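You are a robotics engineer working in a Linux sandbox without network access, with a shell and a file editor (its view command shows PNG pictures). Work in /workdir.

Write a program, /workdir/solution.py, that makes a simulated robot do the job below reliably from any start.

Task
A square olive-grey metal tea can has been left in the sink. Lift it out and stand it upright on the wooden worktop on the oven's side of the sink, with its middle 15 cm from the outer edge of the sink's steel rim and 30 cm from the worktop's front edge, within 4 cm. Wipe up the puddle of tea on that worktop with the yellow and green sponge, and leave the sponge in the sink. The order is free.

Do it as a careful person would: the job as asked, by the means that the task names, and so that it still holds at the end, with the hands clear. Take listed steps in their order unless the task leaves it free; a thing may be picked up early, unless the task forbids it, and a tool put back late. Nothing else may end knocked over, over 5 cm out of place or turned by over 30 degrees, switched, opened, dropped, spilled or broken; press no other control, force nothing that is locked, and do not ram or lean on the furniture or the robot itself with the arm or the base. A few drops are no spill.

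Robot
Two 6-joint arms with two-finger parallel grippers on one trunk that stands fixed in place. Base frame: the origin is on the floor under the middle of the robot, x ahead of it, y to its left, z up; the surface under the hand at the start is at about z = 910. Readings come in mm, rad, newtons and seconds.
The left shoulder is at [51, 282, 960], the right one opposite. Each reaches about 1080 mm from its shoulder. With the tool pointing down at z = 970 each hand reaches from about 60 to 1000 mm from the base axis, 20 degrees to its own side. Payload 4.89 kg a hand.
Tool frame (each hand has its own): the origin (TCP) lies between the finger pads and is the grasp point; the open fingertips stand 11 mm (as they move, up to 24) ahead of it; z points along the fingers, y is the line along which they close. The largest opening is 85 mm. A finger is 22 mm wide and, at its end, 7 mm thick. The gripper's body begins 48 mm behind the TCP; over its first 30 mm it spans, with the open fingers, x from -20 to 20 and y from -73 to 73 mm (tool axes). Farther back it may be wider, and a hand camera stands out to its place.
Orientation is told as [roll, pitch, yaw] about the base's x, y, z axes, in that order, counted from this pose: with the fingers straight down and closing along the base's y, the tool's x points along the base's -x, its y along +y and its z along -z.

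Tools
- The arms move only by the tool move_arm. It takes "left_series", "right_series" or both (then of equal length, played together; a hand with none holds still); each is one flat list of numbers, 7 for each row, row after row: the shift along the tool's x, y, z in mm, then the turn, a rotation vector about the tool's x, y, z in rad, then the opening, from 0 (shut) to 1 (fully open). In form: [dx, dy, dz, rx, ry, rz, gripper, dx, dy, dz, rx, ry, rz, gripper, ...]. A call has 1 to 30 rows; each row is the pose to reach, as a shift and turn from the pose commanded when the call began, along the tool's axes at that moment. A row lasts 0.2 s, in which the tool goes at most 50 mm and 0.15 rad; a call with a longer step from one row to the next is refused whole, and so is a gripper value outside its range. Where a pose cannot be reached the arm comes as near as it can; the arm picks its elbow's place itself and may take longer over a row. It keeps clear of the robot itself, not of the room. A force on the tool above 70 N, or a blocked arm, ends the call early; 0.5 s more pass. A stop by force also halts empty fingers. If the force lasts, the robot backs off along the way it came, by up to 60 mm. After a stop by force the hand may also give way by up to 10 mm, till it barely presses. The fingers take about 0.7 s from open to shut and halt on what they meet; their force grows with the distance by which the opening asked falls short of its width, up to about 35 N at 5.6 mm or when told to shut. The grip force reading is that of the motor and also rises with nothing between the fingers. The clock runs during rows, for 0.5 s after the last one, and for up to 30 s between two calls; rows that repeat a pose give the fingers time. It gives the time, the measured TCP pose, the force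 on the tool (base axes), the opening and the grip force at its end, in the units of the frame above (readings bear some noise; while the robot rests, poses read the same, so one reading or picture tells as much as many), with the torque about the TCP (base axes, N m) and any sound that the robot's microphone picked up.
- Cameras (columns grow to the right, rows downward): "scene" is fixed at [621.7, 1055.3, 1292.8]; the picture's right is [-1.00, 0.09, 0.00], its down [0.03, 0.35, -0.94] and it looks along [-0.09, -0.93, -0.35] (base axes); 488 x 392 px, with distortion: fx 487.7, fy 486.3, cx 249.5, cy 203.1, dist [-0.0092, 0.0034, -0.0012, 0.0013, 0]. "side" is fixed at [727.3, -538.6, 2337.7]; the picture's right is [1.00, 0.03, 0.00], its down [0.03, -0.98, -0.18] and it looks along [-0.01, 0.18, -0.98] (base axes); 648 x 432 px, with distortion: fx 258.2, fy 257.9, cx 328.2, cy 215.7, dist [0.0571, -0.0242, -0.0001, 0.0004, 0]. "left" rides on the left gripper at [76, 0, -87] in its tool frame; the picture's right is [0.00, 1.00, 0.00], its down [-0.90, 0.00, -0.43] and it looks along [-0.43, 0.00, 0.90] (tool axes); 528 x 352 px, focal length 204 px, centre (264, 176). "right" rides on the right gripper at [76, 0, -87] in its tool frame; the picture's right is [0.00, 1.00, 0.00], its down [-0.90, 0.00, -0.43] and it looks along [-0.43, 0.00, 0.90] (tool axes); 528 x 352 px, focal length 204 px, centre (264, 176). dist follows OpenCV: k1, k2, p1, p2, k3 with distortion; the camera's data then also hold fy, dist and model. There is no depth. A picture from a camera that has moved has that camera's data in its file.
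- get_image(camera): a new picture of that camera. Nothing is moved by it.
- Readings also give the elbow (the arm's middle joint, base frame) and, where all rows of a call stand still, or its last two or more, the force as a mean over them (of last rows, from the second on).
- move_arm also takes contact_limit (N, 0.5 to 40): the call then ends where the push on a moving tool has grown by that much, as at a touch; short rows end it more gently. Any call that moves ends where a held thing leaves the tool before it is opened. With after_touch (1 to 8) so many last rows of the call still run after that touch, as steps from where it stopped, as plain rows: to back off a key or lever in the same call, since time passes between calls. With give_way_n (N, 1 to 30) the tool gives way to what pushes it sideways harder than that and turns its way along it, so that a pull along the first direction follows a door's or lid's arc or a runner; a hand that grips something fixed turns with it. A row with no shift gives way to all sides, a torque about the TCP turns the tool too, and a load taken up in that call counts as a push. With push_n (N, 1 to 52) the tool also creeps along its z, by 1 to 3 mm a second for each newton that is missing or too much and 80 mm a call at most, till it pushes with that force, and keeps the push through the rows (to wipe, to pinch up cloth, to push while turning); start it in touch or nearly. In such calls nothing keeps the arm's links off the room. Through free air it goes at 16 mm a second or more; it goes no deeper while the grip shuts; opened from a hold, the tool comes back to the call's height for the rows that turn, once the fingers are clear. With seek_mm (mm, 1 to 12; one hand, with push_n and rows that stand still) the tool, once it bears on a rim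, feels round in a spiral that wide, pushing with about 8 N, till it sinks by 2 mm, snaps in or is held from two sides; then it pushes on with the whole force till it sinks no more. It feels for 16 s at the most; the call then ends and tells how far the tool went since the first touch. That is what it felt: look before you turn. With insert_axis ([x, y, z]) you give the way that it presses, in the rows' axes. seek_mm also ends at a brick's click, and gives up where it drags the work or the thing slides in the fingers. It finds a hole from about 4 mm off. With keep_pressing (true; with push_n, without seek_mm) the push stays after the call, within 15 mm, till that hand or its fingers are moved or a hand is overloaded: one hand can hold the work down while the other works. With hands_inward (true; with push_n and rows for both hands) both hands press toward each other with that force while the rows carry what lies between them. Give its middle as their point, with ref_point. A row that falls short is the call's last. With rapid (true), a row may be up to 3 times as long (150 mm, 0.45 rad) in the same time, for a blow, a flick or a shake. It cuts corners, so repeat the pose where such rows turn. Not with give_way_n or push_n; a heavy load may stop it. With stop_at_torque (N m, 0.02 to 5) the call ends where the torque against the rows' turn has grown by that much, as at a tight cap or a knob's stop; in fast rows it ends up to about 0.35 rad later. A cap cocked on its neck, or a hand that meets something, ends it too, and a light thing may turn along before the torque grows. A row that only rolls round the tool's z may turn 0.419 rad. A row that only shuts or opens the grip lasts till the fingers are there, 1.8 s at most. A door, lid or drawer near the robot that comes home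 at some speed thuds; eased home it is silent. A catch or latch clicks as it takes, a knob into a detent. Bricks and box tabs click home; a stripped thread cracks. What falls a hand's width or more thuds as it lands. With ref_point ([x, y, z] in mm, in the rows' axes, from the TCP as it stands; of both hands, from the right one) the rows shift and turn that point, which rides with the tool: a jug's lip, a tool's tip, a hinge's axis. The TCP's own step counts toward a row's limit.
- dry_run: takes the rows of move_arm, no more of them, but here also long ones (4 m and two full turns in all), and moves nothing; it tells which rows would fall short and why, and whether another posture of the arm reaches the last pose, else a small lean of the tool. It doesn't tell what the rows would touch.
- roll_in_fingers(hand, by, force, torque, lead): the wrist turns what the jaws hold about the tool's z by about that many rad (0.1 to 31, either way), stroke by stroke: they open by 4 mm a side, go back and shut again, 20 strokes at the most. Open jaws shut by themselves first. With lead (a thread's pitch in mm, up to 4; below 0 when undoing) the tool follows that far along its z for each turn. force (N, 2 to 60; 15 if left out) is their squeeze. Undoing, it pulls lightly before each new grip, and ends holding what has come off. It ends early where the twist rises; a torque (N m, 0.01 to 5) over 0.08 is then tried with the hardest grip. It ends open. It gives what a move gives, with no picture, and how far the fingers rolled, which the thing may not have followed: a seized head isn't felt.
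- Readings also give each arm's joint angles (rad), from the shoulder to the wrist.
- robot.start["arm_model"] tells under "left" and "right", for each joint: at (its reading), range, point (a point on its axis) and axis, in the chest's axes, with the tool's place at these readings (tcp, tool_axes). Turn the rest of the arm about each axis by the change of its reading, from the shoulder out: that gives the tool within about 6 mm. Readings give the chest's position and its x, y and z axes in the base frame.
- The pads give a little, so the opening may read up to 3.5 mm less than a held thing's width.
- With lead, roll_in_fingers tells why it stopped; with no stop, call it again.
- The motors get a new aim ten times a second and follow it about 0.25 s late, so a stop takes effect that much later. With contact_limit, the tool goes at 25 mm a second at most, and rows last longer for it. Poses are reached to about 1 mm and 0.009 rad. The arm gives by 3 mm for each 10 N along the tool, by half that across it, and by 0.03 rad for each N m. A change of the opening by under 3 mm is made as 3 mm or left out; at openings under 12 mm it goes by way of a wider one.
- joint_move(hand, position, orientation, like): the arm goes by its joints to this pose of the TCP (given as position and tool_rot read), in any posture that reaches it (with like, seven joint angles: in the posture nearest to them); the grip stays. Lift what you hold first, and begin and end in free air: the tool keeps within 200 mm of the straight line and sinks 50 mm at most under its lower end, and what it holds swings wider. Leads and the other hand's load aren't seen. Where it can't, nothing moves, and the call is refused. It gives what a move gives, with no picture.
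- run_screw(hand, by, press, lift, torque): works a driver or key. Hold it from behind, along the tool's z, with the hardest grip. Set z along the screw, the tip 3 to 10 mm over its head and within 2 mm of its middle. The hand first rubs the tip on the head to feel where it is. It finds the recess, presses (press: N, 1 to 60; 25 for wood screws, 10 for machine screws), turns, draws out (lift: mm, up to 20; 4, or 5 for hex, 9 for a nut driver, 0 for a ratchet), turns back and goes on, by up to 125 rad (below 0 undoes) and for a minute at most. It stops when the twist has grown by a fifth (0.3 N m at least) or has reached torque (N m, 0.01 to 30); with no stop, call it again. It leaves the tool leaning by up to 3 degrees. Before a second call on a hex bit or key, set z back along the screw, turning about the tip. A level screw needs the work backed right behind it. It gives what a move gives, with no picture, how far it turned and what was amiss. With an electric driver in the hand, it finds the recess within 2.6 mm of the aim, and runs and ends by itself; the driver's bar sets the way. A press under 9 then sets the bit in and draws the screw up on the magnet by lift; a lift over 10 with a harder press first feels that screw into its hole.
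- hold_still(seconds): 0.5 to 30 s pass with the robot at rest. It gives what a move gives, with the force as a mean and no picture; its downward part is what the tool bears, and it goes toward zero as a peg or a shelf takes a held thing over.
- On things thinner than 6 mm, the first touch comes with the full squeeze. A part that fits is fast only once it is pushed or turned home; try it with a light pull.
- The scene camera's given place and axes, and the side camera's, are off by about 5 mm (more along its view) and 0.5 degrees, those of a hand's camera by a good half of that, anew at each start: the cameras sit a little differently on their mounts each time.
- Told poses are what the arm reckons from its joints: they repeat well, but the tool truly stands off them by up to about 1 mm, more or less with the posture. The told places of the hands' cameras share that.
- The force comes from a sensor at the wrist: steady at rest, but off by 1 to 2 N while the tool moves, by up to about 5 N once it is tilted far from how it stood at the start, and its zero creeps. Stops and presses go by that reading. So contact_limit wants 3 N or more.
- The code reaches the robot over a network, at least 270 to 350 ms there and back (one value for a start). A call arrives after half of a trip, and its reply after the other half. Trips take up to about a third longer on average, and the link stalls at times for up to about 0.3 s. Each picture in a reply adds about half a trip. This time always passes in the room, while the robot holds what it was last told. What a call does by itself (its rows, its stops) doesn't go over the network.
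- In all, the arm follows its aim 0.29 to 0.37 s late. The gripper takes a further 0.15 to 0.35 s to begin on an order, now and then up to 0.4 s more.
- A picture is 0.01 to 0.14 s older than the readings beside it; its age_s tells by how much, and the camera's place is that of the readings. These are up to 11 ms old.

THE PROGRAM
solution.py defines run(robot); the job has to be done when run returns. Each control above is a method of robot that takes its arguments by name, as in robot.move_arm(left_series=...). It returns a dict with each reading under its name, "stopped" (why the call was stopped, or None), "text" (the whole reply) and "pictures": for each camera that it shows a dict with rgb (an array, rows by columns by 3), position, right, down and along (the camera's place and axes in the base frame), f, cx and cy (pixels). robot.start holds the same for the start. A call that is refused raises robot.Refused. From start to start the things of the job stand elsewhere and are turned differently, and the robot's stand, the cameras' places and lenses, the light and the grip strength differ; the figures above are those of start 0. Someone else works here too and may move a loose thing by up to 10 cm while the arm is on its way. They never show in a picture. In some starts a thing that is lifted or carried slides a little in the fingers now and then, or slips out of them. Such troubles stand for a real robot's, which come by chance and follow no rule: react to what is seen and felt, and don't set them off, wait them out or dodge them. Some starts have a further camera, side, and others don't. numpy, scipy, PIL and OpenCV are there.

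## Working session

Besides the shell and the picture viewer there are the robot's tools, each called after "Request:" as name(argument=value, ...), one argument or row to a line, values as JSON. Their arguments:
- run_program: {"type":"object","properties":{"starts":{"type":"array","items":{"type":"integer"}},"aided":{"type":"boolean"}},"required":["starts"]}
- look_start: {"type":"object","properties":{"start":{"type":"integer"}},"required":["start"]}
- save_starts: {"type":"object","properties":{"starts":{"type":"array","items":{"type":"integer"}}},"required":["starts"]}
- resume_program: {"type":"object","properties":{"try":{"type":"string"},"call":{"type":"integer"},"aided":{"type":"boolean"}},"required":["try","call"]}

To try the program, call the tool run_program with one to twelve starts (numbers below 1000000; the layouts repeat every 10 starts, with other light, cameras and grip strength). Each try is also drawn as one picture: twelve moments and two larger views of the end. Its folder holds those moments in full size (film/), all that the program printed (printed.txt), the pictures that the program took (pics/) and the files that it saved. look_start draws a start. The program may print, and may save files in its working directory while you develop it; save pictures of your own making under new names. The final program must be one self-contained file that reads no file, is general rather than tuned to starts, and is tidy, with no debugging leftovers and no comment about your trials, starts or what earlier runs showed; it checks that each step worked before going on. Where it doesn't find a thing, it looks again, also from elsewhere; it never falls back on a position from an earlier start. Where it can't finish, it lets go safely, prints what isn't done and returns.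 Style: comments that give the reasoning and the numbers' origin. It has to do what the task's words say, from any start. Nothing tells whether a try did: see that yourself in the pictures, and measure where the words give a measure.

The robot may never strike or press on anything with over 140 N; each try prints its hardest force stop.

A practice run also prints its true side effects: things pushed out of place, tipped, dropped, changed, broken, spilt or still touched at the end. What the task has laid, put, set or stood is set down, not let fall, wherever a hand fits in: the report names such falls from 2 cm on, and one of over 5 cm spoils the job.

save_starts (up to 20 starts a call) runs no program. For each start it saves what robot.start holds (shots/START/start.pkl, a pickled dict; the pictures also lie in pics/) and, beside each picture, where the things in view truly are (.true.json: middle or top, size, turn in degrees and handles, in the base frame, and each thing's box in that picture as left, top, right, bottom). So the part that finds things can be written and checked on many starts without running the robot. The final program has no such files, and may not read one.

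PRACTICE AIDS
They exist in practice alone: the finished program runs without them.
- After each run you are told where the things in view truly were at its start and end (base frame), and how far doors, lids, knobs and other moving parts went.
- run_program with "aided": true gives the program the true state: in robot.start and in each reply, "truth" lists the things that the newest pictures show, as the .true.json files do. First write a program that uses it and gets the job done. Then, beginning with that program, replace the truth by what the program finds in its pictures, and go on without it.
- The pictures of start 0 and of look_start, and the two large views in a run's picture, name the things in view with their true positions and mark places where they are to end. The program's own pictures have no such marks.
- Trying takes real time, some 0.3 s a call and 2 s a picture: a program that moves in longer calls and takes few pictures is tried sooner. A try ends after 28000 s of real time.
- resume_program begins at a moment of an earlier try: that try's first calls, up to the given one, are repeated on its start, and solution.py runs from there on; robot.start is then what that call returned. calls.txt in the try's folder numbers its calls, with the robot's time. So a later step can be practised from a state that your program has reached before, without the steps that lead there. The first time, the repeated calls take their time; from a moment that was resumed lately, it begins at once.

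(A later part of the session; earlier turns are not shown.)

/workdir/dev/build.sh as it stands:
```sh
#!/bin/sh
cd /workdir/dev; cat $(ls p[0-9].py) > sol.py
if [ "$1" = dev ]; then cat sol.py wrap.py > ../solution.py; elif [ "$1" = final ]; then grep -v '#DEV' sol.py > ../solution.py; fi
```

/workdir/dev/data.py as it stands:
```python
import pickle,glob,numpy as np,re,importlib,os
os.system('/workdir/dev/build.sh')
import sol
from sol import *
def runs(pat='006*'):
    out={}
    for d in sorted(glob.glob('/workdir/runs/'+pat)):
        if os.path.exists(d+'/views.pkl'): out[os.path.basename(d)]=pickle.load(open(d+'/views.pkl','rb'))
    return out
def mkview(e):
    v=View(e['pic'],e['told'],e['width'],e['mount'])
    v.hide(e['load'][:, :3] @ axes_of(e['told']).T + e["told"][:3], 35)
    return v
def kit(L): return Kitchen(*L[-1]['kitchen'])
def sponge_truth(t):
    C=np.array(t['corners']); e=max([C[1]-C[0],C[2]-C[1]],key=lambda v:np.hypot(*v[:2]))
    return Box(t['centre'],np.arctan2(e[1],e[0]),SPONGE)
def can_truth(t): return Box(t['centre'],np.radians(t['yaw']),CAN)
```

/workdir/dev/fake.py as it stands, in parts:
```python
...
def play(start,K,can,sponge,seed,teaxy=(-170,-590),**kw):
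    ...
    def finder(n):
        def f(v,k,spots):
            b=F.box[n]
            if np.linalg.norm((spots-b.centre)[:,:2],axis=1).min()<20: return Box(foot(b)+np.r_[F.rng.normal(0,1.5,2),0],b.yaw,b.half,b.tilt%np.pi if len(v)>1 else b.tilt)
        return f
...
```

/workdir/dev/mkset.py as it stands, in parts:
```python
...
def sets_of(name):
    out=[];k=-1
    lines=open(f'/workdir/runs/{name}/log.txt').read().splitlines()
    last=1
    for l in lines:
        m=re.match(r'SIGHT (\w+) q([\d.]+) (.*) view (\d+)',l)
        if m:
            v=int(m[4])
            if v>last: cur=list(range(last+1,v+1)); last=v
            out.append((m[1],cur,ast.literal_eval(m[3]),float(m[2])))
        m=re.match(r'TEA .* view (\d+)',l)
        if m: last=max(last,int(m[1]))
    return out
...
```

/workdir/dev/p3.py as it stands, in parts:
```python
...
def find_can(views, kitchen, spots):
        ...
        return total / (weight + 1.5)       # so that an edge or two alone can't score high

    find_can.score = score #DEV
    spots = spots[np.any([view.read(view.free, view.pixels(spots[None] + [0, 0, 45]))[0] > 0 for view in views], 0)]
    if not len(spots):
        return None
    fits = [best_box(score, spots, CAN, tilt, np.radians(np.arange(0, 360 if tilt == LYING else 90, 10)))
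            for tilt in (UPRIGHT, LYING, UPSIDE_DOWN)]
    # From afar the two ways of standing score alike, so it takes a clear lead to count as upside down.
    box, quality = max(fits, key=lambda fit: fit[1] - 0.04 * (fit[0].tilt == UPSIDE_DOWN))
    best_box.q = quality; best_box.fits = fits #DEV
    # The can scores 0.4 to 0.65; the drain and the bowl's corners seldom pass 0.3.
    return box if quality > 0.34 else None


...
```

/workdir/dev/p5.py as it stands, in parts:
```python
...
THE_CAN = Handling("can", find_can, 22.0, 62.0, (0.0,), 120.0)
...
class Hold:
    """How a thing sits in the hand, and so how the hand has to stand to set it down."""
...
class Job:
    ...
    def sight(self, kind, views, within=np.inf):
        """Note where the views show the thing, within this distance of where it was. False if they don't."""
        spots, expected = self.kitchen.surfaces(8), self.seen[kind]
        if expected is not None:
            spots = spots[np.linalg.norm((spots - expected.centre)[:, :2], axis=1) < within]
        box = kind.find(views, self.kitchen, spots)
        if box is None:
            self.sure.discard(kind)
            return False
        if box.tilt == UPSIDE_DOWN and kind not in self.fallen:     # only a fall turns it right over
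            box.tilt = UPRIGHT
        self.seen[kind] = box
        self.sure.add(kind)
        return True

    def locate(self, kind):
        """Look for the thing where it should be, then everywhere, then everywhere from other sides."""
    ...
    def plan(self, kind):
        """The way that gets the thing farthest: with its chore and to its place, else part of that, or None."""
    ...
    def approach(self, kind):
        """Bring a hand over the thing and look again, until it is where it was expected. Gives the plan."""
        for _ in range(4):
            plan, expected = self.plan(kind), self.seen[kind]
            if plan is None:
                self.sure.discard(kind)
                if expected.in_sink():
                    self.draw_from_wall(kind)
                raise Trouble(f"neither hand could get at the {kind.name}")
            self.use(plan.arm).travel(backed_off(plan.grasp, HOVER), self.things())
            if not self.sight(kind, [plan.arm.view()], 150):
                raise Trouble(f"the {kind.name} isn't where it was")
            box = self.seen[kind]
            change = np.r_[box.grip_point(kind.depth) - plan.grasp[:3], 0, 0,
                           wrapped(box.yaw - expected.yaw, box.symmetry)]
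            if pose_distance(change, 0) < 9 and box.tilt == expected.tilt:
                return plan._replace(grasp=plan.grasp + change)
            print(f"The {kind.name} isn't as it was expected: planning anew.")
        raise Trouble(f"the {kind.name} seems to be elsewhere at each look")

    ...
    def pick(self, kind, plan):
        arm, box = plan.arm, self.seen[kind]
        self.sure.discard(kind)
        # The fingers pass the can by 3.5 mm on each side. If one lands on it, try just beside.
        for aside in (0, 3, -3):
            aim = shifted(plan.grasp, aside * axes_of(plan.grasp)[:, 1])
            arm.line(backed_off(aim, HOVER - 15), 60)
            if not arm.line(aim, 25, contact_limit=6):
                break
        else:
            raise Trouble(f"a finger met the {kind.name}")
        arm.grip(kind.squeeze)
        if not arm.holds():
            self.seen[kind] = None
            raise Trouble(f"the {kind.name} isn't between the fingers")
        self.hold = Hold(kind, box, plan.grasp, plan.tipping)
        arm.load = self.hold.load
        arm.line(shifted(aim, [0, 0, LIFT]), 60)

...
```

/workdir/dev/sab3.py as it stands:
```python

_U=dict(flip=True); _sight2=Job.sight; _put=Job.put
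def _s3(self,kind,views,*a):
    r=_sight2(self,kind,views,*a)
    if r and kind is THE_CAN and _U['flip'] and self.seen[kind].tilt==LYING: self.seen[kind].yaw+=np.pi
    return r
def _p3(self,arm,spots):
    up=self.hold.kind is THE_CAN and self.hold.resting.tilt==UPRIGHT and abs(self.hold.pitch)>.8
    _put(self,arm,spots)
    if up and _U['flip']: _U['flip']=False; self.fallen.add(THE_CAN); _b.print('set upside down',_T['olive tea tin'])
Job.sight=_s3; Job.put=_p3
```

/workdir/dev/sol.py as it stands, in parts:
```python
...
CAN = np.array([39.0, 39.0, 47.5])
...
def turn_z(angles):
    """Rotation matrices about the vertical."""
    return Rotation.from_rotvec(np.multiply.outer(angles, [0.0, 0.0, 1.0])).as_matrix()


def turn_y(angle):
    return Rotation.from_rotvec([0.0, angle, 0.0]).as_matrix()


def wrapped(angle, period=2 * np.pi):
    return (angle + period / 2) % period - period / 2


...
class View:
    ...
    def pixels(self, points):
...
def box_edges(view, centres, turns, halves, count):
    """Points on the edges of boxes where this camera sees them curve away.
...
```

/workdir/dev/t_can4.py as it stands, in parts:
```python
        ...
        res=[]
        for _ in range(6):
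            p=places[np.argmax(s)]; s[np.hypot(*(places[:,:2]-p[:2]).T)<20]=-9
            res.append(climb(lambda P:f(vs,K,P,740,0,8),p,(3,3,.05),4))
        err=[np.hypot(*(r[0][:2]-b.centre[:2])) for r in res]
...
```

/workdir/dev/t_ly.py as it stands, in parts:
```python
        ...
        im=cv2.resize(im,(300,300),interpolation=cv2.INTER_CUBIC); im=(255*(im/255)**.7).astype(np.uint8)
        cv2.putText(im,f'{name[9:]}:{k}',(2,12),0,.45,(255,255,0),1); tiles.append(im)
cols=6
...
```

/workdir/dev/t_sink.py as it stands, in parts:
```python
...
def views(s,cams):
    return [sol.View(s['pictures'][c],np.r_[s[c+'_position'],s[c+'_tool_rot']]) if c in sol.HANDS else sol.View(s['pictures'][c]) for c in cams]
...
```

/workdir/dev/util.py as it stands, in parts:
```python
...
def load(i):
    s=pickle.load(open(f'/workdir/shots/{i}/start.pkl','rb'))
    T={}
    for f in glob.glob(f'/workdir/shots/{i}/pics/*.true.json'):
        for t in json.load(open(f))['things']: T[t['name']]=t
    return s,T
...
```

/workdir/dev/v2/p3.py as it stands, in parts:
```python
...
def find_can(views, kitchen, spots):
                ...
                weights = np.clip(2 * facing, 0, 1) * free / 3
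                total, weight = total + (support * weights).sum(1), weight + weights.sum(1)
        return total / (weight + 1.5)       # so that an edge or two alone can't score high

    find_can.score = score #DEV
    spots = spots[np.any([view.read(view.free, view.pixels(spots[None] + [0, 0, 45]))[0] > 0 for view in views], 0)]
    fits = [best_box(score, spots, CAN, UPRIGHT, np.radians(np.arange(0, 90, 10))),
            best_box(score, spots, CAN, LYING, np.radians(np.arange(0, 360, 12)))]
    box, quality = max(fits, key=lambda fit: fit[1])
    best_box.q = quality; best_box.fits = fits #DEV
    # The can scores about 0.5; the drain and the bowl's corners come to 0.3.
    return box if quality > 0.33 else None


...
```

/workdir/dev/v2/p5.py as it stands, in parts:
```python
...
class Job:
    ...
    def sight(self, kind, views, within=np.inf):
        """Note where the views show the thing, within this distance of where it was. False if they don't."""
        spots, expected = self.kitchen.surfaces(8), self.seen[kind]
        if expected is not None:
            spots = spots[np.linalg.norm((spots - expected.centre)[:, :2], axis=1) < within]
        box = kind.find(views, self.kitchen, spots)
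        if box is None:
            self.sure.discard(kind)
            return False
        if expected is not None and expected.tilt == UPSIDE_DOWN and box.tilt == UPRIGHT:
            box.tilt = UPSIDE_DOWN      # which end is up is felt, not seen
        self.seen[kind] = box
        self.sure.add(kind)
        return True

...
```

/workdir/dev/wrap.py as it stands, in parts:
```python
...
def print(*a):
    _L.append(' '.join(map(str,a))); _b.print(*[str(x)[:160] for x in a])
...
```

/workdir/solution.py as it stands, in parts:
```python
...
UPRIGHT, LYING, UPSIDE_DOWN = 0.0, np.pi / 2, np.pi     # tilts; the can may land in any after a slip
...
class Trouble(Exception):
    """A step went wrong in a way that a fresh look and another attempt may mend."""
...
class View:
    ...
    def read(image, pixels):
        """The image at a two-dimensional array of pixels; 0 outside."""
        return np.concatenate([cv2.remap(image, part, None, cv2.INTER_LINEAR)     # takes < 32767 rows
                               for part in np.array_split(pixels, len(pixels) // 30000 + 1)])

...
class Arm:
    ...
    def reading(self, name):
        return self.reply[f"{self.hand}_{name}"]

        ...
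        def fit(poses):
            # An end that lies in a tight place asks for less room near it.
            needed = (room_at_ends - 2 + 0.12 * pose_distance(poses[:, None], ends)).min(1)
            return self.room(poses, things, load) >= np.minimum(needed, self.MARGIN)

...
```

Request:
run_program(
  starts=[20,1,2],
  aided=true,
)

```text
start 20: the program ran to its end; ended at 414 s after 160 calls; force stops 0; side effects: olive tin tipped; picture: runs/017_start20/film.png
truly, at the start (base frame, mm): olive tea tin middle [578.0, 302.0, 787.0], turned 177.0 degrees; right kitchen unit worktop top [638.0, -547.0, 910.0], turned -90.0 degrees; sponge middle [624.0, -180.0, 926.0]; sink bowl inside top [643.0, 350.0, 740.0], turned -90.0 degrees; tap spout middle [800.0, 350.0, 1182.0], turned to 0.0 degrees (shut 0.0, open 60.0); tap lever middle [878.0, 290.0, 982.0], turned to -0.0 degrees (shut 0.0, open 40.0); oven mode dial middle [315.0, -145.0, 806.0], turned to 0.0 degrees (shut 0.0, open 270.0)
truly, at the end (base frame, mm): 
truly, parts that move: tap spout turns from 0 (shut) to 60 (open) degrees: 0 at the start, 0 to 0 on the way, 0 at the end; tap lever turns from 0 (shut) to 40 (open) degrees: -0 at the start, -0 to -0 on the way, -0 at the end; oven mode dial turns from 0 (shut) to 270 (open) degrees: 0 at the start, 0 to 0 on the way, 0 at the end; oven temperature dial turns from 0 (shut) to 260 (open) degrees: 0 at the start, 0 to 0 on the way, 0 at the end; oven door turns from 0 (shut) to 88 (open) degrees: -0 at the start, -0 to -0 on the way, -0 at the end; right kitchen unit sink cupboard door turns from 0 (shut) to 94 (open) degrees: 0 at the start, 0 to 0 on the way, 0 at the end
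DROP at [  17. -145.  964.] -> [  14. -172.  756.] {}
Trouble: the left hand has lost what it held
forced drag; plan was False
Trouble: neither hand could get at the sponge
Trouble: the left hand has lost what it held
Trouble: the left hand has lost what it held
Trouble: the left hand has lost what it held
Trouble: the left hand has lost what it held
Trouble: the left hand has lost what it held
The job is done.
calls 160 t 413.9 cpu 65 wipes 1 goal [629. -70. 910.] sinkq 0.28

start 1: the program ran to its end; ended at 330 s after 132 calls; force stops 0; side effects: none; picture: runs/017_start1/film.png
truly, at the start (base frame, mm): olive tea tin middle [636.0, 400.0, 787.0], turned 111.0 degrees; right kitchen unit worktop top [688.0, -547.0, 910.0], turned -90.0 degrees; sponge middle [660.0, -503.0, 926.0]; sink bowl inside top [693.0, 350.0, 740.0], turned -90.0 degrees; tap spout middle [850.0, 350.0, 1182.0], turned to 0.0 degrees (shut 0.0, open 60.0); tea towel middle [550.0, -681.0, 913.0], its own corners [[717.0, -795.0, 911.0], [715.0, -791.0, 913.0], [709.0, -792.0, 914.0], [704.0, -792.0, 916.0]], 26% lying open; oven mode dial middle [365.0, -145.0, 806.0], turned to 0.0 degrees (shut 0.0, open 270.0); tap lever middle [928.0, 291.0, 982.0], turned to -0.0 degrees (shut 0.0, open 40.0)
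truly, at the end (base frame, mm): olive tea tin middle [681.0, -67.0, 957.0], turned -136.0 degrees; right kitchen unit worktop top [688.0, -547.0, 910.0], turned -90.0 degrees; sponge middle [634.0, 236.0, 756.0]; sink bowl inside top [693.0, 350.0, 740.0], turned -90.0 degrees; oven temperature dial middle [365.0, -485.0, 806.0], turned to 0.0 degrees (shut 0.0, open 260.0); tea towel middle [550.0, -681.0, 913.0], its own corners [[717.0, -795.0, 911.0], [715.0, -791.0, 913.0], [709.0, -792.0, 914.0], [704.0, -792.0, 916.0]], 26% lying open
truly, parts that move: tap spout turns from 0 (shut) to 60 (open) degrees: 0 at the start, 0 to 0 on the way, 0 at the end; oven mode dial turns from 0 (shut) to 270 (open) degrees: 0 at the start, 0 to 0 on the way, 0 at the end; tap lever turns from 0 (shut) to 40 (open) degrees: -0 at the start, -0 to -0 on the way, -0 at the end; oven door turns from 0 (shut) to 88 (open) degrees: -0 at the start, -0 to -0 on the way, -0 at the end; oven temperature dial turns from 0 (shut) to 260 (open) degrees: 0 at the start, 0 to 0 on the way, 0 at the end
DROP at [ -35. -196. 1043.] -> [  71. -173.  778.] {'tilt': 89}
Trouble: the left hand has lost what it held
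Trouble: neither hand could get at the can
set upside down {'name': 'olive tea tin', 'centre': [681.0, -68.0, 958.0], 'size': [78.0, 78.0, 95.0], 'yaw': -165.0, 'tilt': 179, 'foot_top_z': [910.0, 1006.0]}
The can isn't as it was expected: planning anew.
Trouble: the can isn't in its place yet
The job is done.
calls 132 t 329.8 cpu 47 wipes 1 goal [680. -67. 910.] sinkq 0.29

start 2: the program ran to its end; ended at 565 s after 171 calls; force stops 0; side effects: none; picture: runs/017_start2/film.png
truly, at the start (base frame, mm): olive tea tin middle [606.0, 409.0, 787.0], turned 140.0 degrees; right kitchen unit worktop top [688.0, -547.0, 910.0], turned -90.0 degrees; sponge middle [757.0, -268.0, 926.0]; sink bowl inside top [693.0, 350.0, 740.0], turned -90.0 degrees; tap spout middle [850.0, 350.0, 1182.0], turned to 0.0 degrees (shut 0.0, open 60.0); oven mode dial middle [365.0, -145.0, 806.0], turned to 0.0 degrees (shut 0.0, open 270.0)
truly, at the end (base frame, mm): olive tea tin middle [679.0, -73.0, 957.0], turned -150.0 degrees; right kitchen unit worktop top [688.0, -547.0, 910.0], turned -90.0 degrees; sponge middle [606.0, 225.0, 756.0]; sink bowl inside top [693.0, 350.0, 740.0], turned -90.0 degrees; oven temperature dial middle [365.0, -485.0, 806.0], turned to 0.0 degrees (shut 0.0, open 260.0); tea towel middle [550.0, -682.0, 913.0], its own corners [[717.0, -796.0, 911.0], [715.0, -791.0, 913.0], [708.0, -792.0, 914.0], [704.0, -792.0, 916.0]], 26% lying open
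truly, parts that move: tap spout turns from 0 (shut) to 60 (open) degrees: 0 at the start, 0 to 0 on the way, 0 at the end; oven mode dial turns from 0 (shut) to 270 (open) degrees: 0 at the start, 0 to 0 on the way, 0 at the end; oven temperature dial turns from 0 (shut) to 260 (open) degrees: 0 at the start, 0 to 0 on the way, 0 at the end; tap lever turns from 0 (shut) to 40 (open) degrees: -0 at the start, -0 to -0 on the way, -0 at the end
DROP at [ -73. -121. 1007.] -> [ -11. -153.  805.] {'tilt': 38}
Trouble: the left hand has lost what it held
The can isn't as it was expected: planning anew.
Trouble: the can isn't where it was
set upside down {'name': 'olive tea tin', 'centre': [673.0, -69.0, 957.0], 'size': [78.0, 78.0, 95.0], 'yaw': -63.0, 'tilt': 180, 'foot_top_z': [910.0, 1005.0]}
The can isn't as it was expected: planning anew.
The job is done.
calls 171 t 564.9 cpu 318 wipes 1 goal [678. -73. 910.] sinkq 0.28
```

```bash
cd /workdir/runs; awk '/neither/{f=1} f' 017_start20/log.txt | grep -E "SIGHT|Trouble|expected|w [4-7][0-9]\.. " | cut -c1-165; python - <<'EOF'
import pickle
L=pickle.load(open('/workdir/runs/017_start20/views.pkl','rb'))
print([(k,e['truth']['olive tea tin']['tilt']) for k,e in enumerate(L)][14:])
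EOF
```

```text
Trouble: neither hand could get at the sponge
SIGHT sponge q0.81 ([653.7, 225.5, 756.0], 168, 0) view 11
SIGHT sponge q0.71 ([652.8, 225.9, 756.0], 167, 0) view 12
  #52 t135.9 left 1r [653.0, 225.9, 771.1] [0.0, -0.005, -0.227] F [-0.1, 0.4, 4.1] w 46.5 7.6  
  #53 t138.1 left 6r [652.8, 225.7, 818.7] [-0.002, -0.004, -0.227] F [-0.3, 0.0, -0.7] w 45.6 5.6  
  #54 t140.8 left 4r [666.1, 207.5, 878.4] [0.002, 0.007, -0.225] F [-0.2, 0.1, -0.4] w 45.6 6.5  
  #55 t143.3 left 7r [590.9, 330.5, 938.7] [0.003, 0.002, -0.244] F [-0.4, -0.2, -0.5] w 45.6 6.1  
  #56 t145.4 left 5r [590.3, 409.6, 878.7] [0.003, 0.004, -0.244] F [-0.5, 0.0, 0.0] w 45.6 6.2  
  #57 t147.8 left 7r [730.6, 470.7, 819.0] [-0.002, 0.002, -0.262] F [-0.6, -0.1, -0.2] w 45.6 6.1  
  #58 t151.7 left 17r [730.9, 470.6, 773.9] [-0.002, 0.0, -0.26] F [-0.1, 0.2, 0.9] w 45.9 6.2 stopped in row 15 (left hand): the force on the tool changed by as muc
SIGHT sponge q0.71 ([730.3, 470.7, 756.0], 165, 0) view 13
SIGHT can q0.47 ([579.5, 302.0, 787.5], -1, 0) view 14
  #67 t171.7 left 1r [579.4, 301.9, 813.5] [0.0, -0.003, 1.546] F [0.0, -0.3, 1.2] w 78.1 24.7  
  #68 t173.9 left 6r [579.1, 301.9, 862.8] [0.0, -0.003, 1.546] F [-0.4, -0.2, -0.8] w 62.0 0.0 stopped in row 6 (left hand): the held thing left the tool; the comma
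  #69 t175.8 left 0r [579.2, 301.8, 862.8] [0.0, -0.003, 1.546] F [-0.3, -0.3, -0.6] w 62.0 0.1  
Trouble: the left hand has lost what it held
SIGHT can q0.61 ([586.4, 296.2, 787.5], 2, 0) view 16
SIGHT can q0.52 ([584.9, 297.0, 787.5], 1, 0) view 17
  #80 t203.2 left 1r [584.7, 296.9, 814.0] [0.003, 0.002, 0.009] F [-0.7, -0.4, 2.5] w 78.1 24.8  
  #81 t205.3 left 6r [585.0, 297.2, 862.7] [0.001, 0.002, 0.009] F [0.0, -0.2, -0.4] w 62.0 0.0 stopped in row 6 (left hand): the held thing left the tool; the comma
  #82 t207.2 left 0r [585.0, 297.1, 862.6] [0.001, 0.002, 0.009] F [-0.2, -0.3, -0.5] w 62.0 0.0  
Trouble: the left hand has lost what it held
SIGHT can q0.62 ([585.6, 292.1, 787.5], -1, 0) view 19
SIGHT can q0.55 ([584.9, 293.2, 787.5], -1, 0) view 20
  #93 t233.9 left 1r [584.7, 293.3, 813.2] [0.0, 0.0, -0.025] F [-0.1, -0.4, 0.6] w 77.5 24.7  
  #94 t236.1 left 6r [584.9, 293.5, 862.8] [0.0, 0.0, -0.025] F [-0.2, 0.0, -1.9] w 77.5 25.3  
  #95 t238.4 left 11r [582.7, 230.9, 966.6] [0.002, -0.002, -0.025] F [0.0, -0.1, -0.2] w 62.0 0.0 stopped in row 6 (left hand): the held thing left the tool; the co
  #96 t240.3 left 0r [582.9, 230.9, 966.6] [0.0, 0.0, -0.025] F [0.0, 0.1, -0.4] w 62.0 0.0  
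Trouble: the left hand has lost what it held
SIGHT can q0.51 ([605.7, 385.4, 779.0], 108, 90) view 22
SIGHT can q0.41 ([607.5, 387.7, 779.0], 107, 90) view 23
  #107 t270.1 left 1r [614.7, 363.3, 795.9] [-0.002, -0.525, 1.866] F [-1.8, -0.5, 0.3] w 74.7 24.7  
  #108 t272.2 left 6r [614.8, 363.5, 845.5] [-0.004, -0.524, 1.875] F [-1.7, -0.5, -0.5] w 62.0 0.0 stopped in row 6 (left hand): the held thing left the tool; the c
  #109 t274.0 left 0r [615.0, 363.6, 845.6] [-0.002, -0.524, 1.875] F [-1.7, -0.4, -0.5] w 62.0 0.1  
Trouble: the left hand has lost what it held
SIGHT can q0.50 ([609.4, 379.3, 779.0], 105, 90) view 25
SIGHT can q0.39 ([612.2, 383.2, 779.0], 105, 90) view 26
  #120 t305.4 left 1r [619.5, 358.6, 796.7] [0.002, -0.522, 1.824] F [-2.0, -0.5, 1.2] w 75.6 25.0  
  #121 t307.6 left 6r [618.4, 358.5, 845.8] [0.002, -0.52, 1.824] F [-1.8, -0.1, -2.0] w 75.3 24.7  
  #122 t310.4 left 13r [617.4, 279.5, 947.1] [-0.004, -0.08, 1.829] F [-0.4, 0.2, 0.0] w 62.0 0.0 stopped in row 8 (left hand): the held thing left the tool; the com
  #123 t312.4 left 0r [617.5, 279.7, 946.9] [-0.004, -0.079, 1.829] F [-0.3, 0.3, -0.4] w 62.0 0.1  
Trouble: the left hand has lost what it held
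SIGHT can q0.51 ([580.8, 270.7, 787.5], 6, 0) view 30
SIGHT sponge q0.68 ([732.7, 470.0, 756.0], 164, 0) view 30
SIGHT can q0.44 ([579.7, 270.0, 787.5], 5, 0) view 31
  #141 t360.3 right 1r [580.0, 270.2, 813.5] [0.0, -0.002, 1.653] F [0.8, 0.3, 1.1] w 74.7 25.0  
  #142 t362.7 right 6r [579.2, 269.9, 862.4] [0.002, -0.002, 1.653] F [0.1, -0.2, -1.7] w 74.7 24.9  
  #143 t366.2 right 11r [603.7, 160.2, 1068.0] [0.002, 0.002, 1.613] F [0.0, 0.2, -1.7] w 74.7 25.4  
  #144 t369.6 right 11r [628.3, -69.6, 1033.5] [-0.007, 0.0, 1.575] F [-0.2, 0.4, -1.1] w 74.7 24.8  
  #145 t373.6 right 17r [629.1, -69.9, 983.7] [-0.005, 0.0, 1.575] F [0.2, -0.1, -1.1] w 74.7 25.0 stopped in row 16 (right hand): the force on the tool changed by a
SIGHT can q0.48 ([628.9, -67.0, 957.5], 0, 0) view 32
SIGHT can q0.54 ([632.3, -68.2, 957.5], 90, 0) view 36
SIGHT sponge q0.69 ([732.3, 470.0, 756.0], 164, 0) view 36
[(14, 0), (15, 0), (16, 0), (17, 0), (18, 0), (19, 0), (20, 0), (21, 89), (22, 89), (23, 89), (24, 89), (25, 89), (26, 89), (27, 180), (28, 180), (29, 180), (30, 180), (31, 180), (32, 180), (33, 180), (34, 180), (35, 180), (36, 180)]
```

```bash
cd /workdir/runs; awk '/lost what/{f=1} f' 017_start2/log.txt | grep -v get_image | cut -c1-112 | awk '/^  #/{t=substr($2,2); if (t-p>8) print; p=t; next} {print}' | head -50
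```

```text
Trouble: the left hand has lost what it held
  #47 t132.4 left 1r [617.0, 226.8, 1007.5] [0.0, 0.0, 2.417] F [0.1, 0.3, -0.5] w 85.3 0.0  
SIGHT can q0.33 None view 11
SIGHT can q0.30 None view 15
  #63 t198.8 right 9r [299.2, -479.3, 1200.2] [0.004, -0.003, 0.0] F [0.7, 1.0, 0.1] w 85.3 0.1  
SIGHT can q0.34 ([661.0, 209.5, 779.0], 317, 90) view 20
  #75 t256.9 right 16r [650.4, 41.7, 1065.8] [-0.002, 0.26, 0.686] F [0.7, 0.2, 0.5] w 85.3 0.1  
SIGHT can q0.37 ([668.3, 202.6, 779.0], 316, 90) view 21
The can isn't as it was expected: planning anew.
SIGHT can q0.32 None view 22
Trouble: the can isn't where it was
SIGHT can q0.32 None view 24
SIGHT can q0.32 None view 28
  #102 t354.8 right 9r [299.4, -478.8, 1200.6] [-0.004, 0.0, -0.003] F [1.3, 0.8, 1.1] w 85.3 0.1  
SIGHT can q0.35 ([661.1, 209.4, 779.0], 317, 90) view 33
  #114 t413.0 right 16r [650.9, 41.3, 1066.5] [-0.002, 0.262, 0.686] F [1.0, -0.2, 0.5] w 85.3 0.0  
SIGHT can q0.36 ([665.0, 208.2, 779.0], 320, 90) view 34
SIGHT can q0.43 ([664.9, -60.3, 949.0], 197, 90) view 35
SIGHT can q0.39 ([672.0, -68.8, 957.5], 26, 180) view 36
The can isn't as it was expected: planning anew.
SIGHT can q0.45 ([675.5, -65.7, 957.5], 26, 180) view 37
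SIGHT can q0.42 ([673.6, -67.9, 949.0], 136, 90) view 38
SIGHT can q0.43 ([672.9, -67.6, 949.0], 135, 90) view 39
SIGHT can q0.51 ([678.1, -71.9, 957.5], 29, 0) view 40
SIGHT can q0.61 ([676.5, -71.1, 957.5], 29, 0) view 44
SIGHT sponge q0.80 ([605.2, 225.3, 756.0], 14, 0) view 44
TEA 0  view 44
  #171 t564.9 right 9r [300.4, -479.9, 1199.8] [0.005, 0.0, 0.0] F [1.3, 0.6, 1.0] w 85.3 0.1  
The job is done.
```

```bash
cd /workdir/dev; python - <<'EOF'
def sub(f,*pairs):
    s=open(f).read()
    for a,b in pairs:
        assert s.count(a)==1,(f,a,s.count(a))
        s=s.replace(a,b)
    open(f,'w').write(s)
sub('p3.py',('''    # From afar the two ways of standing score alike, so it takes a clear lead to count as upside down.
    box, quality = max(fits, key=lambda fit: fit[1] - 0.04 * (fit[0].tilt == UPSIDE_DOWN))
''','''    box, quality = max(fits, key=lambda fit: fit[1])
    if box.tilt == UPSIDE_DOWN:     # the two ways of standing score too much alike: the grip tells them apart
        box.tilt = UPRIGHT
'''))
sub('p5.py',('''        if box.tilt == UPSIDE_DOWN and kind not in self.fallen:     # only a fall turns it right over
            box.tilt = UPRIGHT
''','''        if expected is not None and expected.tilt == UPSIDE_DOWN and box.tilt == UPRIGHT:
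            box.tilt = UPSIDE_DOWN      # that was felt, and holds till it is tipped
'''),
('''        self.hold = Hold(kind, box, plan.grasp, plan.tipping)
''','''        # The lid is 78 mm wide and the body 75, which tells whether a fall has turned the can right over.
        if kind is THE_CAN and kind in self.fallen and box.tilt == UPRIGHT and arm.reading("width") < 76.5:
            box.tilt = UPSIDE_DOWN
            raise Trouble("the can stands on its lid")
        self.hold = Hold(kind, box, plan.grasp, plan.tipping)
'''))
sub('fake.py',("b.half,b.tilt%np.pi if len(v)>1 else b.tilt)","b.half,b.tilt%np.pi)"),("72.5 if","75 if"))
EOF
./build.sh; export OMP_NUM_THREADS=1 OPENBLAS_NUM_THREADS=1
(for i in 0 4 10; do python fake.py topple $i $((i+1)); done &  for i in 13 19; do python fake.py topple $i $((i+1)); done; wait) | sort -n | cut -c1-260
./build.sh dev; (echo "DROPS=1; WHAT='can'; SPAN=(260,330)"; cat sab.py sab3.py) >> ../solution.py
```

```text
0 ok [  60. -121.] 204s cpu 12 sponge:l-10 can:l0 fell180@[ -42. -118.]346 can:l0 can:l-40 can:l-30 links 7 the can stands on its lid | The job is done.
4 ok [  92. -118.] 265s cpu 14 sponge:l-10 can:l-10 fell180@[-76. -72.]316 can:l0 can:l0 can:l-40 can:l0 can:l-40 links 25 the can stands on its lid | the can isn't in its place yet | The job is done.
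10 ok [  60. -120.] 205s cpu 9 sponge:l-10 can:l0 fell180@[ -56. -113.]364 can:l0 can:l-30 can:l-30 links 5 the can stands on its lid | The job is done.
13 ok [-59.  79.] 240s cpu 16 sponge:r0 sponge:l10 can:l-20 fell180@[-114. -140.]47 can:l20 can:l-40 can:l30 links 12 the can stands on its lid | The job is done.
19 ok [ -90. -118.] 224s cpu 8 sponge:r-10 can:l-30 fell180@[ 37. -51.]246 can:l-20 can:l30 can:r-40 links 10 the can stands on its lid | The job is done.
```

Request:
run_program(
  starts=[1,20,14],
  aided=true,
)

```text
start 1: the program ran to its end; ended at 400 s after 156 calls; force stops 0; side effects: none; picture: runs/018_start1/film.png
truly, at the start (base frame, mm): olive tea tin middle [636.0, 400.0, 787.0], turned 111.0 degrees; right kitchen unit worktop top [688.0, -547.0, 910.0], turned -90.0 degrees; sponge middle [660.0, -503.0, 926.0]; sink bowl inside top [693.0, 350.0, 740.0], turned -90.0 degrees; tap spout middle [850.0, 350.0, 1182.0], turned to 0.0 degrees (shut 0.0, open 60.0); tea towel middle [550.0, -681.0, 913.0], its own corners [[717.0, -795.0, 911.0], [715.0, -791.0, 913.0], [709.0, -792.0, 914.0], [704.0, -792.0, 916.0]], 26% lying open; oven mode dial middle [365.0, -145.0, 806.0], turned to 0.0 degrees (shut 0.0, open 270.0); tap lever middle [928.0, 291.0, 982.0], turned to -0.0 degrees (shut 0.0, open 40.0)
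truly, at the end (base frame, mm): olive tea tin middle [681.0, -67.0, 957.0], turned 14.0 degrees; right kitchen unit worktop top [688.0, -547.0, 910.0], turned -90.0 degrees; sponge middle [636.0, 235.0, 756.0]; sink bowl inside top [693.0, 350.0, 740.0], turned -90.0 degrees; oven temperature dial middle [365.0, -485.0, 806.0], turned to 0.0 degrees (shut 0.0, open 260.0); tea towel middle [550.0, -681.0, 913.0], its own corners [[717.0, -795.0, 911.0], [715.0, -791.0, 913.0], [709.0, -792.0, 914.0], [704.0, -792.0, 916.0]], 26% lying open
truly, parts that move: tap spout turns from 0 (shut) to 60 (open) degrees: 0 at the start, 0 to 0 on the way, 0 at the end; oven mode dial turns from 0 (shut) to 270 (open) degrees: 0 at the start, 0 to 0 on the way, 0 at the end; tap lever turns from 0 (shut) to 40 (open) degrees: -0 at the start, -0 to -0 on the way, -0 at the end; oven door turns from 0 (shut) to 88 (open) degrees: -0 at the start, -0 to -0 on the way, -0 at the end; oven temperature dial turns from 0 (shut) to 260 (open) degrees: 0 at the start, 0 to 0 on the way, 0 at the end
DROP at [ -36. -196. 1043.] -> [  96. -162.  778.] {'tilt': 89}
Trouble: the left hand has lost what it held
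Trouble: neither hand could get at the can
The can isn't as it was expected: planning anew.
The can isn't as it was expected: planning anew.
The can isn't as it was expected: planning anew.
The can isn't as it was expected: planning anew.
The can isn't as it was expected: planning anew.
Trouble: the can seems to be elsewhere at each look
set upside down {'name': 'olive tea tin', 'centre': [682.0, -67.0, 957.0], 'size': [78.0, 78.0, 95.0], 'yaw': -45.0, 'tilt': 180, 'foot_top_z': [910.0, 1005.0]}
Trouble: the can stands on its lid
The job is done.
calls 156 t 399.4 cpu 72 wipes 1 goal [680. -68. 910.] sinkq 0.29

start 20: the program ran to its end; ended at 546 s after 187 calls; force stops 0; side effects: none; picture: runs/018_start20/film.png
truly, at the start (base frame, mm): olive tea tin middle [578.0, 302.0, 787.0], turned 177.0 degrees; right kitchen unit worktop top [638.0, -547.0, 910.0], turned -90.0 degrees; sponge middle [624.0, -180.0, 926.0]; sink bowl inside top [643.0, 350.0, 740.0], turned -90.0 degrees; tap spout middle [800.0, 350.0, 1182.0], turned to 0.0 degrees (shut 0.0, open 60.0); tap lever middle [878.0, 290.0, 982.0], turned to -0.0 degrees (shut 0.0, open 40.0); oven mode dial middle [315.0, -145.0, 806.0], turned to 0.0 degrees (shut 0.0, open 270.0)
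truly, at the end (base frame, mm): olive tea tin middle [630.0, -70.0, 957.0], turned 135.0 degrees; right kitchen unit worktop top [638.0, -547.0, 910.0], turned -90.0 degrees; sponge middle [713.0, 228.0, 756.0]; sink bowl inside top [643.0, 350.0, 740.0], turned -90.0 degrees; oven temperature dial middle [315.0, -485.0, 806.0], turned to 0.0 degrees (shut 0.0, open 260.0); tea towel middle [500.0, -682.0, 913.0], its own corners [[667.0, -796.0, 911.0], [665.0, -791.0, 913.0], [658.0, -792.0, 914.0], [654.0, -792.0, 916.0]], 26% lying open; bar of soap middle [510.0, 760.0, 925.0], turned 100.0 degrees
truly, parts that move: tap spout turns from 0 (shut) to 60 (open) degrees: 0 at the start, 0 to 0 on the way, 0 at the end; tap lever turns from 0 (shut) to 40 (open) degrees: -0 at the start, -0 to -0 on the way, -0 at the end; oven mode dial turns from 0 (shut) to 270 (open) degrees: 0 at the start, 0 to 0 on the way, 0 at the end; oven temperature dial turns from 0 (shut) to 260 (open) degrees: 0 at the start, 0 to 0 on the way, 0 at the end; oven door turns from 0 (shut) to 88 (open) degrees: -0 at the start, -0 to -0 on the way, -0 at the end; right kitchen unit sink cupboard door turns from 0 (shut) to 94 (open) degrees: 0 at the start, 0 to 0 on the way, 0 at the end; left kitchen unit sink cupboard door turns from 0 (shut) to 94 (open) degrees: 0 at the start, 0 to 0 on the way, 0 at the end
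DROP at [ -19. -270. 1039.] -> [-104.  -21.  778.] {'tilt': 89}
Trouble: the left hand has lost what it held
Trouble: neither hand could get at the can
The can isn't as it was expected: planning anew.
The can isn't as it was expected: planning anew.
The can isn't as it was expected: planning anew.
The can isn't as it was expected: planning anew.
The can isn't as it was expected: planning anew.
Trouble: the can seems to be elsewhere at each look
set upside down {'name': 'olive tea tin', 'centre': [628.0, -68.0, 957.0], 'size': [78.0, 78.0, 95.0], 'yaw': 120.0, 'tilt': 180, 'foot_top_z': [910.0, 1005.0]}
Trouble: the can stands on its lid
Trouble: the right hand has lost what it held
The job is done.
calls 187 t 545.5 cpu 147 wipes 1 goal [630. -70. 910.] sinkq 0.28

start 14: the program ran to its end; ended at 203 s after 76 calls; force stops 0; side effects: none; picture: runs/018_start14/film.png
truly, at the start (base frame, mm): olive tea tin middle [669.0, 419.0, 787.0], turned 26.0 degrees; right kitchen unit worktop top [688.0, -497.0, 910.0], turned -90.0 degrees; sponge middle [444.0, -363.0, 926.0]; sink bowl inside top [693.0, 400.0, 740.0], turned -90.0 degrees; tap spout middle [850.0, 400.0, 1182.0], turned to 0.0 degrees (shut 0.0, open 60.0); oven mode dial middle [365.0, -95.0, 806.0], turned to 0.0 degrees (shut 0.0, open 270.0)
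truly, at the end (base frame, mm): olive tea tin middle [679.0, -23.0, 957.0], turned 29.0 degrees; right kitchen unit worktop top [688.0, -497.0, 910.0], turned -90.0 degrees; sponge middle [785.0, 277.0, 756.0]; sink bowl inside top [693.0, 400.0, 740.0], turned -90.0 degrees; oven temperature dial middle [365.0, -435.0, 806.0], turned to 0.0 degrees (shut 0.0, open 260.0); tea towel middle [550.0, -632.0, 913.0], its own corners [[717.0, -746.0, 911.0], [715.0, -741.0, 913.0], [708.0, -742.0, 914.0], [704.0, -742.0, 916.0]], 26% lying open
truly, parts that move: tap spout turns from 0 (shut) to 60 (open) degrees: 0 at the start, 0 to 0 on the way, 0 at the end; oven mode dial turns from 0 (shut) to 270 (open) degrees: 0 at the start, 0 to 0 on the way, 0 at the end; oven temperature dial turns from 0 (shut) to 260 (open) degrees: 0 at the start, 0 to 0 on the way, 0 at the end; tap lever turns from 0 (shut) to 40 (open) degrees: -0 at the start, -0 to -0 on the way, -0 at the end; oven door turns from 0 (shut) to 88 (open) degrees: -0 at the start, -0 to -0 on the way, -0 at the end
DROP at [ -20. -140. 1008.] -> [ -17. -134.  787.] {'tilt': 0}
Trouble: the left hand has lost what it held
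The job is done.
calls 76 t 203.2 cpu 42 wipes 1 goal [678. -21. 910.] sinkq 0.3
```

```bash
cd /workdir/dev; cat > t_hov.py <<'EOF'
from data import *
import sys,ast
tiles=[]
for name,L in runs(sys.argv[1]).items():
    for l in open(f'/workdir/runs/{name}/log.txt'):
        m=re.match(r'SIGHT can q([\d.]+) (.*) view (\d+)',l)
        if not m: continue
        k=int(m[3]); r=ast.literal_eval(m[2]); e=L[k]; t=e['truth']['olive tea tin']; c=np.array(t['centre'])
        if not 80<t['tilt']<100 or not r: continue
        err=np.linalg.norm((c-r[0])[:2]); dy=np.degrees(wrapped(np.radians(r[1]-t['yaw']),np.pi/2))
        print(name[4:],k,m[1],r[2],f'{err:.0f}mm {dy:.0f}deg pitch {np.degrees(e["told"][4]):.0f}',end=' | ')
        if err>5 or abs(dy)>4:
            v=mkview(e); px=v.pixels(c); R=int(204*95/np.linalg.norm(c-v.position)); im=np.ascontiguousarray(e['pic']['rgb'])
            im=cv2.resize(cv2.getRectSubPix(im,(2*R,2*R),tuple(map(float,px))),(300,300),interpolation=cv2.INTER_CUBIC)
            T=turn_z(np.radians(r[1]))@turn_y(np.radians(r[2]))
            p,_,_,sh=box_edges(v,np.array([r[0]]),T[None],CAN,8)
            for q in v.pixels(p[0][sh[0]>0]): cv2.circle(im,tuple(((q-px)*150/R+150).astype(int).tolist()),1,(255,0,0),-1)
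            cv2.putText(im,f'{name[9:]}:{k}',(2,12),0,.45,(255,255,0),1); tiles.append(im)
    print()
cols=5; tiles=tiles[:15]
while len(tiles)%cols: tiles.append(0*tiles[0])
cv2.imwrite('c.png',np.vstack([np.hstack(tiles[k:k+cols]) for k in range(0,len(tiles),cols)])[...,::-1])
EOF
python t_hov.py '01[48]*' | sed 's/start//g'
```

```text
13 13 0.59 90 2mm 0deg pitch -0 | 13 15 0.44 90 1mm 0deg pitch -0 | 13 16 0.44 90 1mm 0deg pitch 40 | 
15 15 0.36 90 32mm 14deg pitch 0 | 15 17 0.45 90 3mm 0deg pitch -15 | 15 18 0.44 90 2mm 2deg pitch -20 | 15 19 0.43 90 3mm 0deg pitch -20 | 15 20 0.41 90 11mm -14deg pitch -40 | 15 21 0.47 90 8mm 2deg pitch -40 | 15 22 0.44 90 4mm -4deg pitch -40 | 15 23 0.41 90 4mm 1deg pitch -40 | 
16 11 0.51 90 1mm -1deg pitch 0 | 16 13 0.51 90 1mm -1deg pitch 0 | 16 14 0.47 90 0mm -1deg pitch -10 | 



1 11 0.59 90 0mm 0deg pitch 0 | 1 13 0.54 90 2mm -1deg pitch -0 | 1 14 0.43 90 1mm -1deg pitch -10 | 1 15 0.45 90 4mm 0deg pitch -20 | 1 16 0.45 90 1mm -2deg pitch -20 | 1 17 0.39 90 3mm 0deg pitch -40 | 1 18 0.46 90 1mm 0deg pitch 40 | 1 19 0.40 90 5mm -1deg pitch -40 | 1 20 0.45 90 1mm 0deg pitch 40 | 1 21 0.48 90 1mm -2deg pitch -30 | 1 27 0.41 90 7mm 1deg pitch 50 | 1 28 0.41 90 1mm -1deg pitch -40 | 

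20 15 0.53 90 1mm 1deg pitch 0 | 20 17 0.51 0 10mm 1deg pitch 0 | 20 18 0.41 90 3mm 1deg pitch 0 | 20 19 0.50 90 5mm 0deg pitch -0 | 20 20 0.56 90 5mm 0deg pitch -0 | 20 21 0.42 90 7mm 0deg pitch -40 | 20 22 0.49 90 2mm 0deg pitch 40 | 20 23 0.42 90 7mm 0deg pitch -40 | 20 24 0.49 90 1mm 1deg pitch 40 | 20 25 0.49 90 1mm -1deg pitch -40 | 20 31 0.39 90 9mm 0deg pitch 50 | 20 32 0.41 90 2mm 1deg pitch -40 | 
```

View /workdir/dev/c.png

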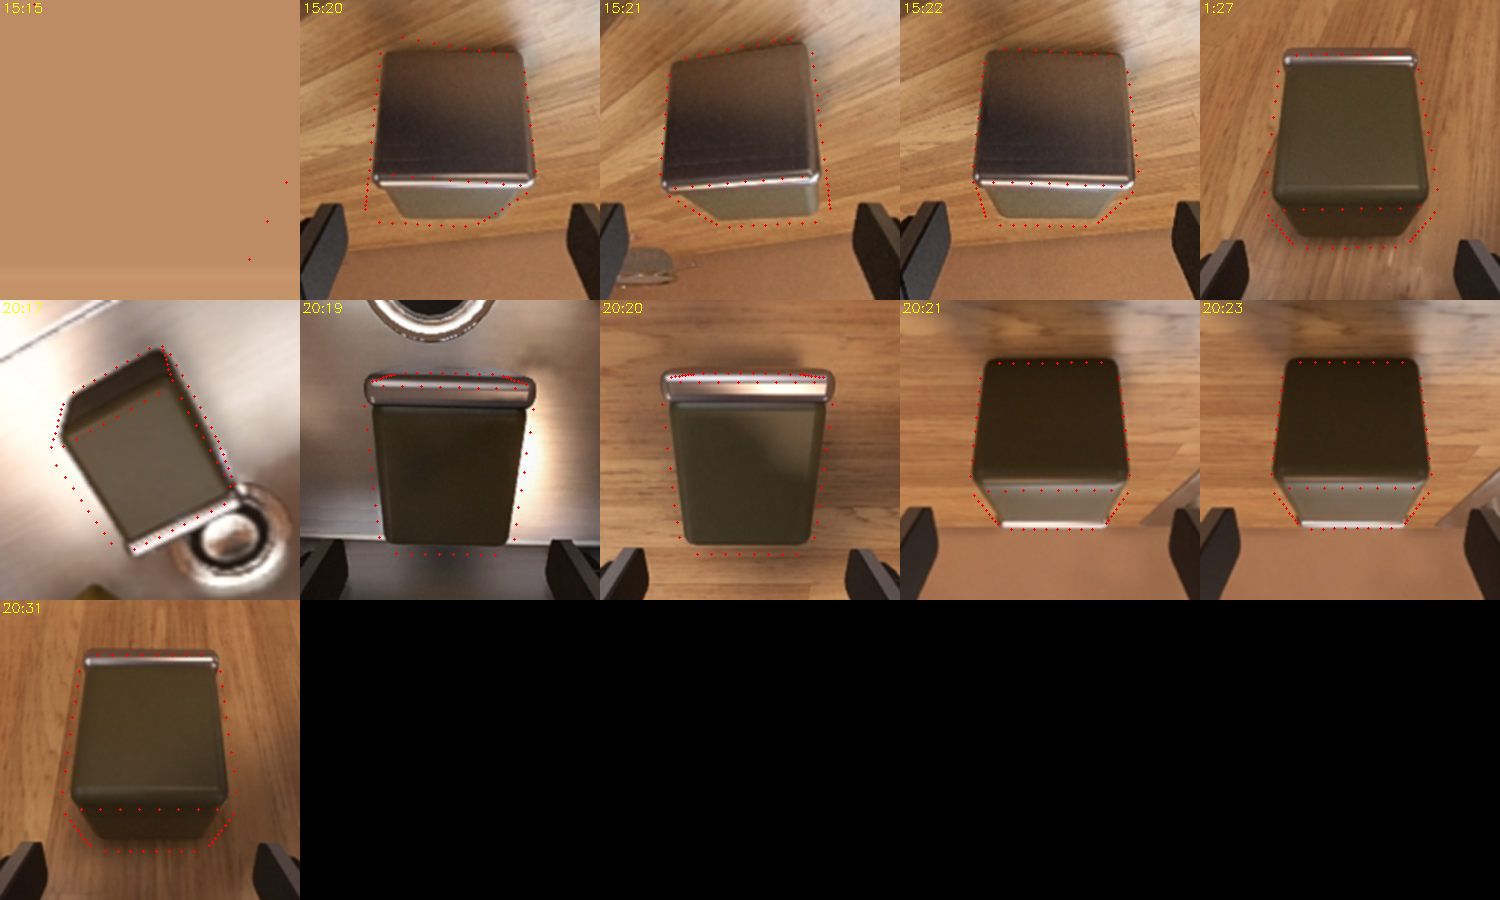

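```bash
cd /workdir/dev; python - <<'EOF'
def sub(f,*pairs):
    s=open(f).read()
    for a,b in pairs:
        assert s.count(a)==1,(f,a,s.count(a))
        s=s.replace(a,b)
    open(f,'w').write(s)
sub('p5.py',('''        # The lid is 78 mm wide and the body 75, which tells whether a fall has turned the can right over.
        if kind is THE_CAN and kind in self.fallen and box.tilt == UPRIGHT and arm.reading("width") < 76.5:
            box.tilt = UPSIDE_DOWN
            raise Trouble("the can stands on its lid")
        self.hold = Hold(kind, box, plan.grasp, plan.tipping)
''','''        self.hold = Hold(kind, box, plan.grasp, plan.tipping)
        # The lid is 78 mm wide and the body 75: so the grip tells if a fallen can's lid is at the far end.
        if kind is THE_CAN and kind in self.fallen and self.hold.resting.tilt == UPRIGHT:
            self.hold.resting.tilt = UPRIGHT if arm.reading("width") > 76.5 else UPSIDE_DOWN
'''),
('''        for _ in range(4):
            if kind not in self.sure:
                self.locate(kind)''','''        for _ in range(6):
            if kind not in self.sure:
                self.locate(kind)'''))
EOF
./build.sh; export OMP_NUM_THREADS=1 OPENBLAS_NUM_THREADS=1
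(for i in 0 4 10; do python fake.py topple $i $((i+1)); done &  for i in 13 19; do python fake.py topple $i $((i+1)); done; wait) | sort -n | cut -c1-260
cat > sab3.py <<'EOF'

_U=dict(flip=True); _approach=Job.approach; _sight2=Job.sight
def _s3(self,kind,views,*a):
    old=self.seen[kind]; r=_sight2(self,kind,views,*a); b=self.seen[kind]
    if r and kind is THE_CAN and _U['flip'] and b.tilt==LYING:
        if old.tilt!=LYING or np.cos(b.yaw-old.yaw)<0: b.yaw+=np.pi
    if b is not None and b.tilt==UPSIDE_DOWN and _U['flip']: _U['flip']=False; _b.print('believed upside down',_T['olive tea tin']['tilt'])
    return r
Job.sight=_s3
EOF
./build.sh dev; (echo "DROPS=1; WHAT='can'; SPAN=(260,330)"; cat sab.py sab3.py) >> ../solution.py
```

```text
0 ok [  60. -121.] 214s cpu 10 sponge:l-10 can:l0 fell180@[ -42. -118.]346 can:l0 can:l-40 can:l-30 links 6 The job is done.
4 ok [  92. -118.] 247s cpu 13 sponge:l-10 can:l-10 fell180@[-76. -72.]316 can:l0 can:l-40 can:l0 can:l-40 links 25 The job is done.
10 ok [  60. -120.] 216s cpu 11 sponge:l-10 can:l0 fell180@[ -56. -113.]364 can:l0 can:l-40 can:l-30 links 4 The job is done.
13 ok [-59.  79.] 243s cpu 16 sponge:r0 sponge:l10 can:l-20 fell180@[-114. -140.]47 can:l20 can:l-40 can:l-30 links 26 The job is done.
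19 ok [ -90. -118.] 240s cpu 9 sponge:r-10 can:l-30 fell180@[ 37. -51.]246 can:l-20 can:r-40 can:r40 links 10 The job is done.
```

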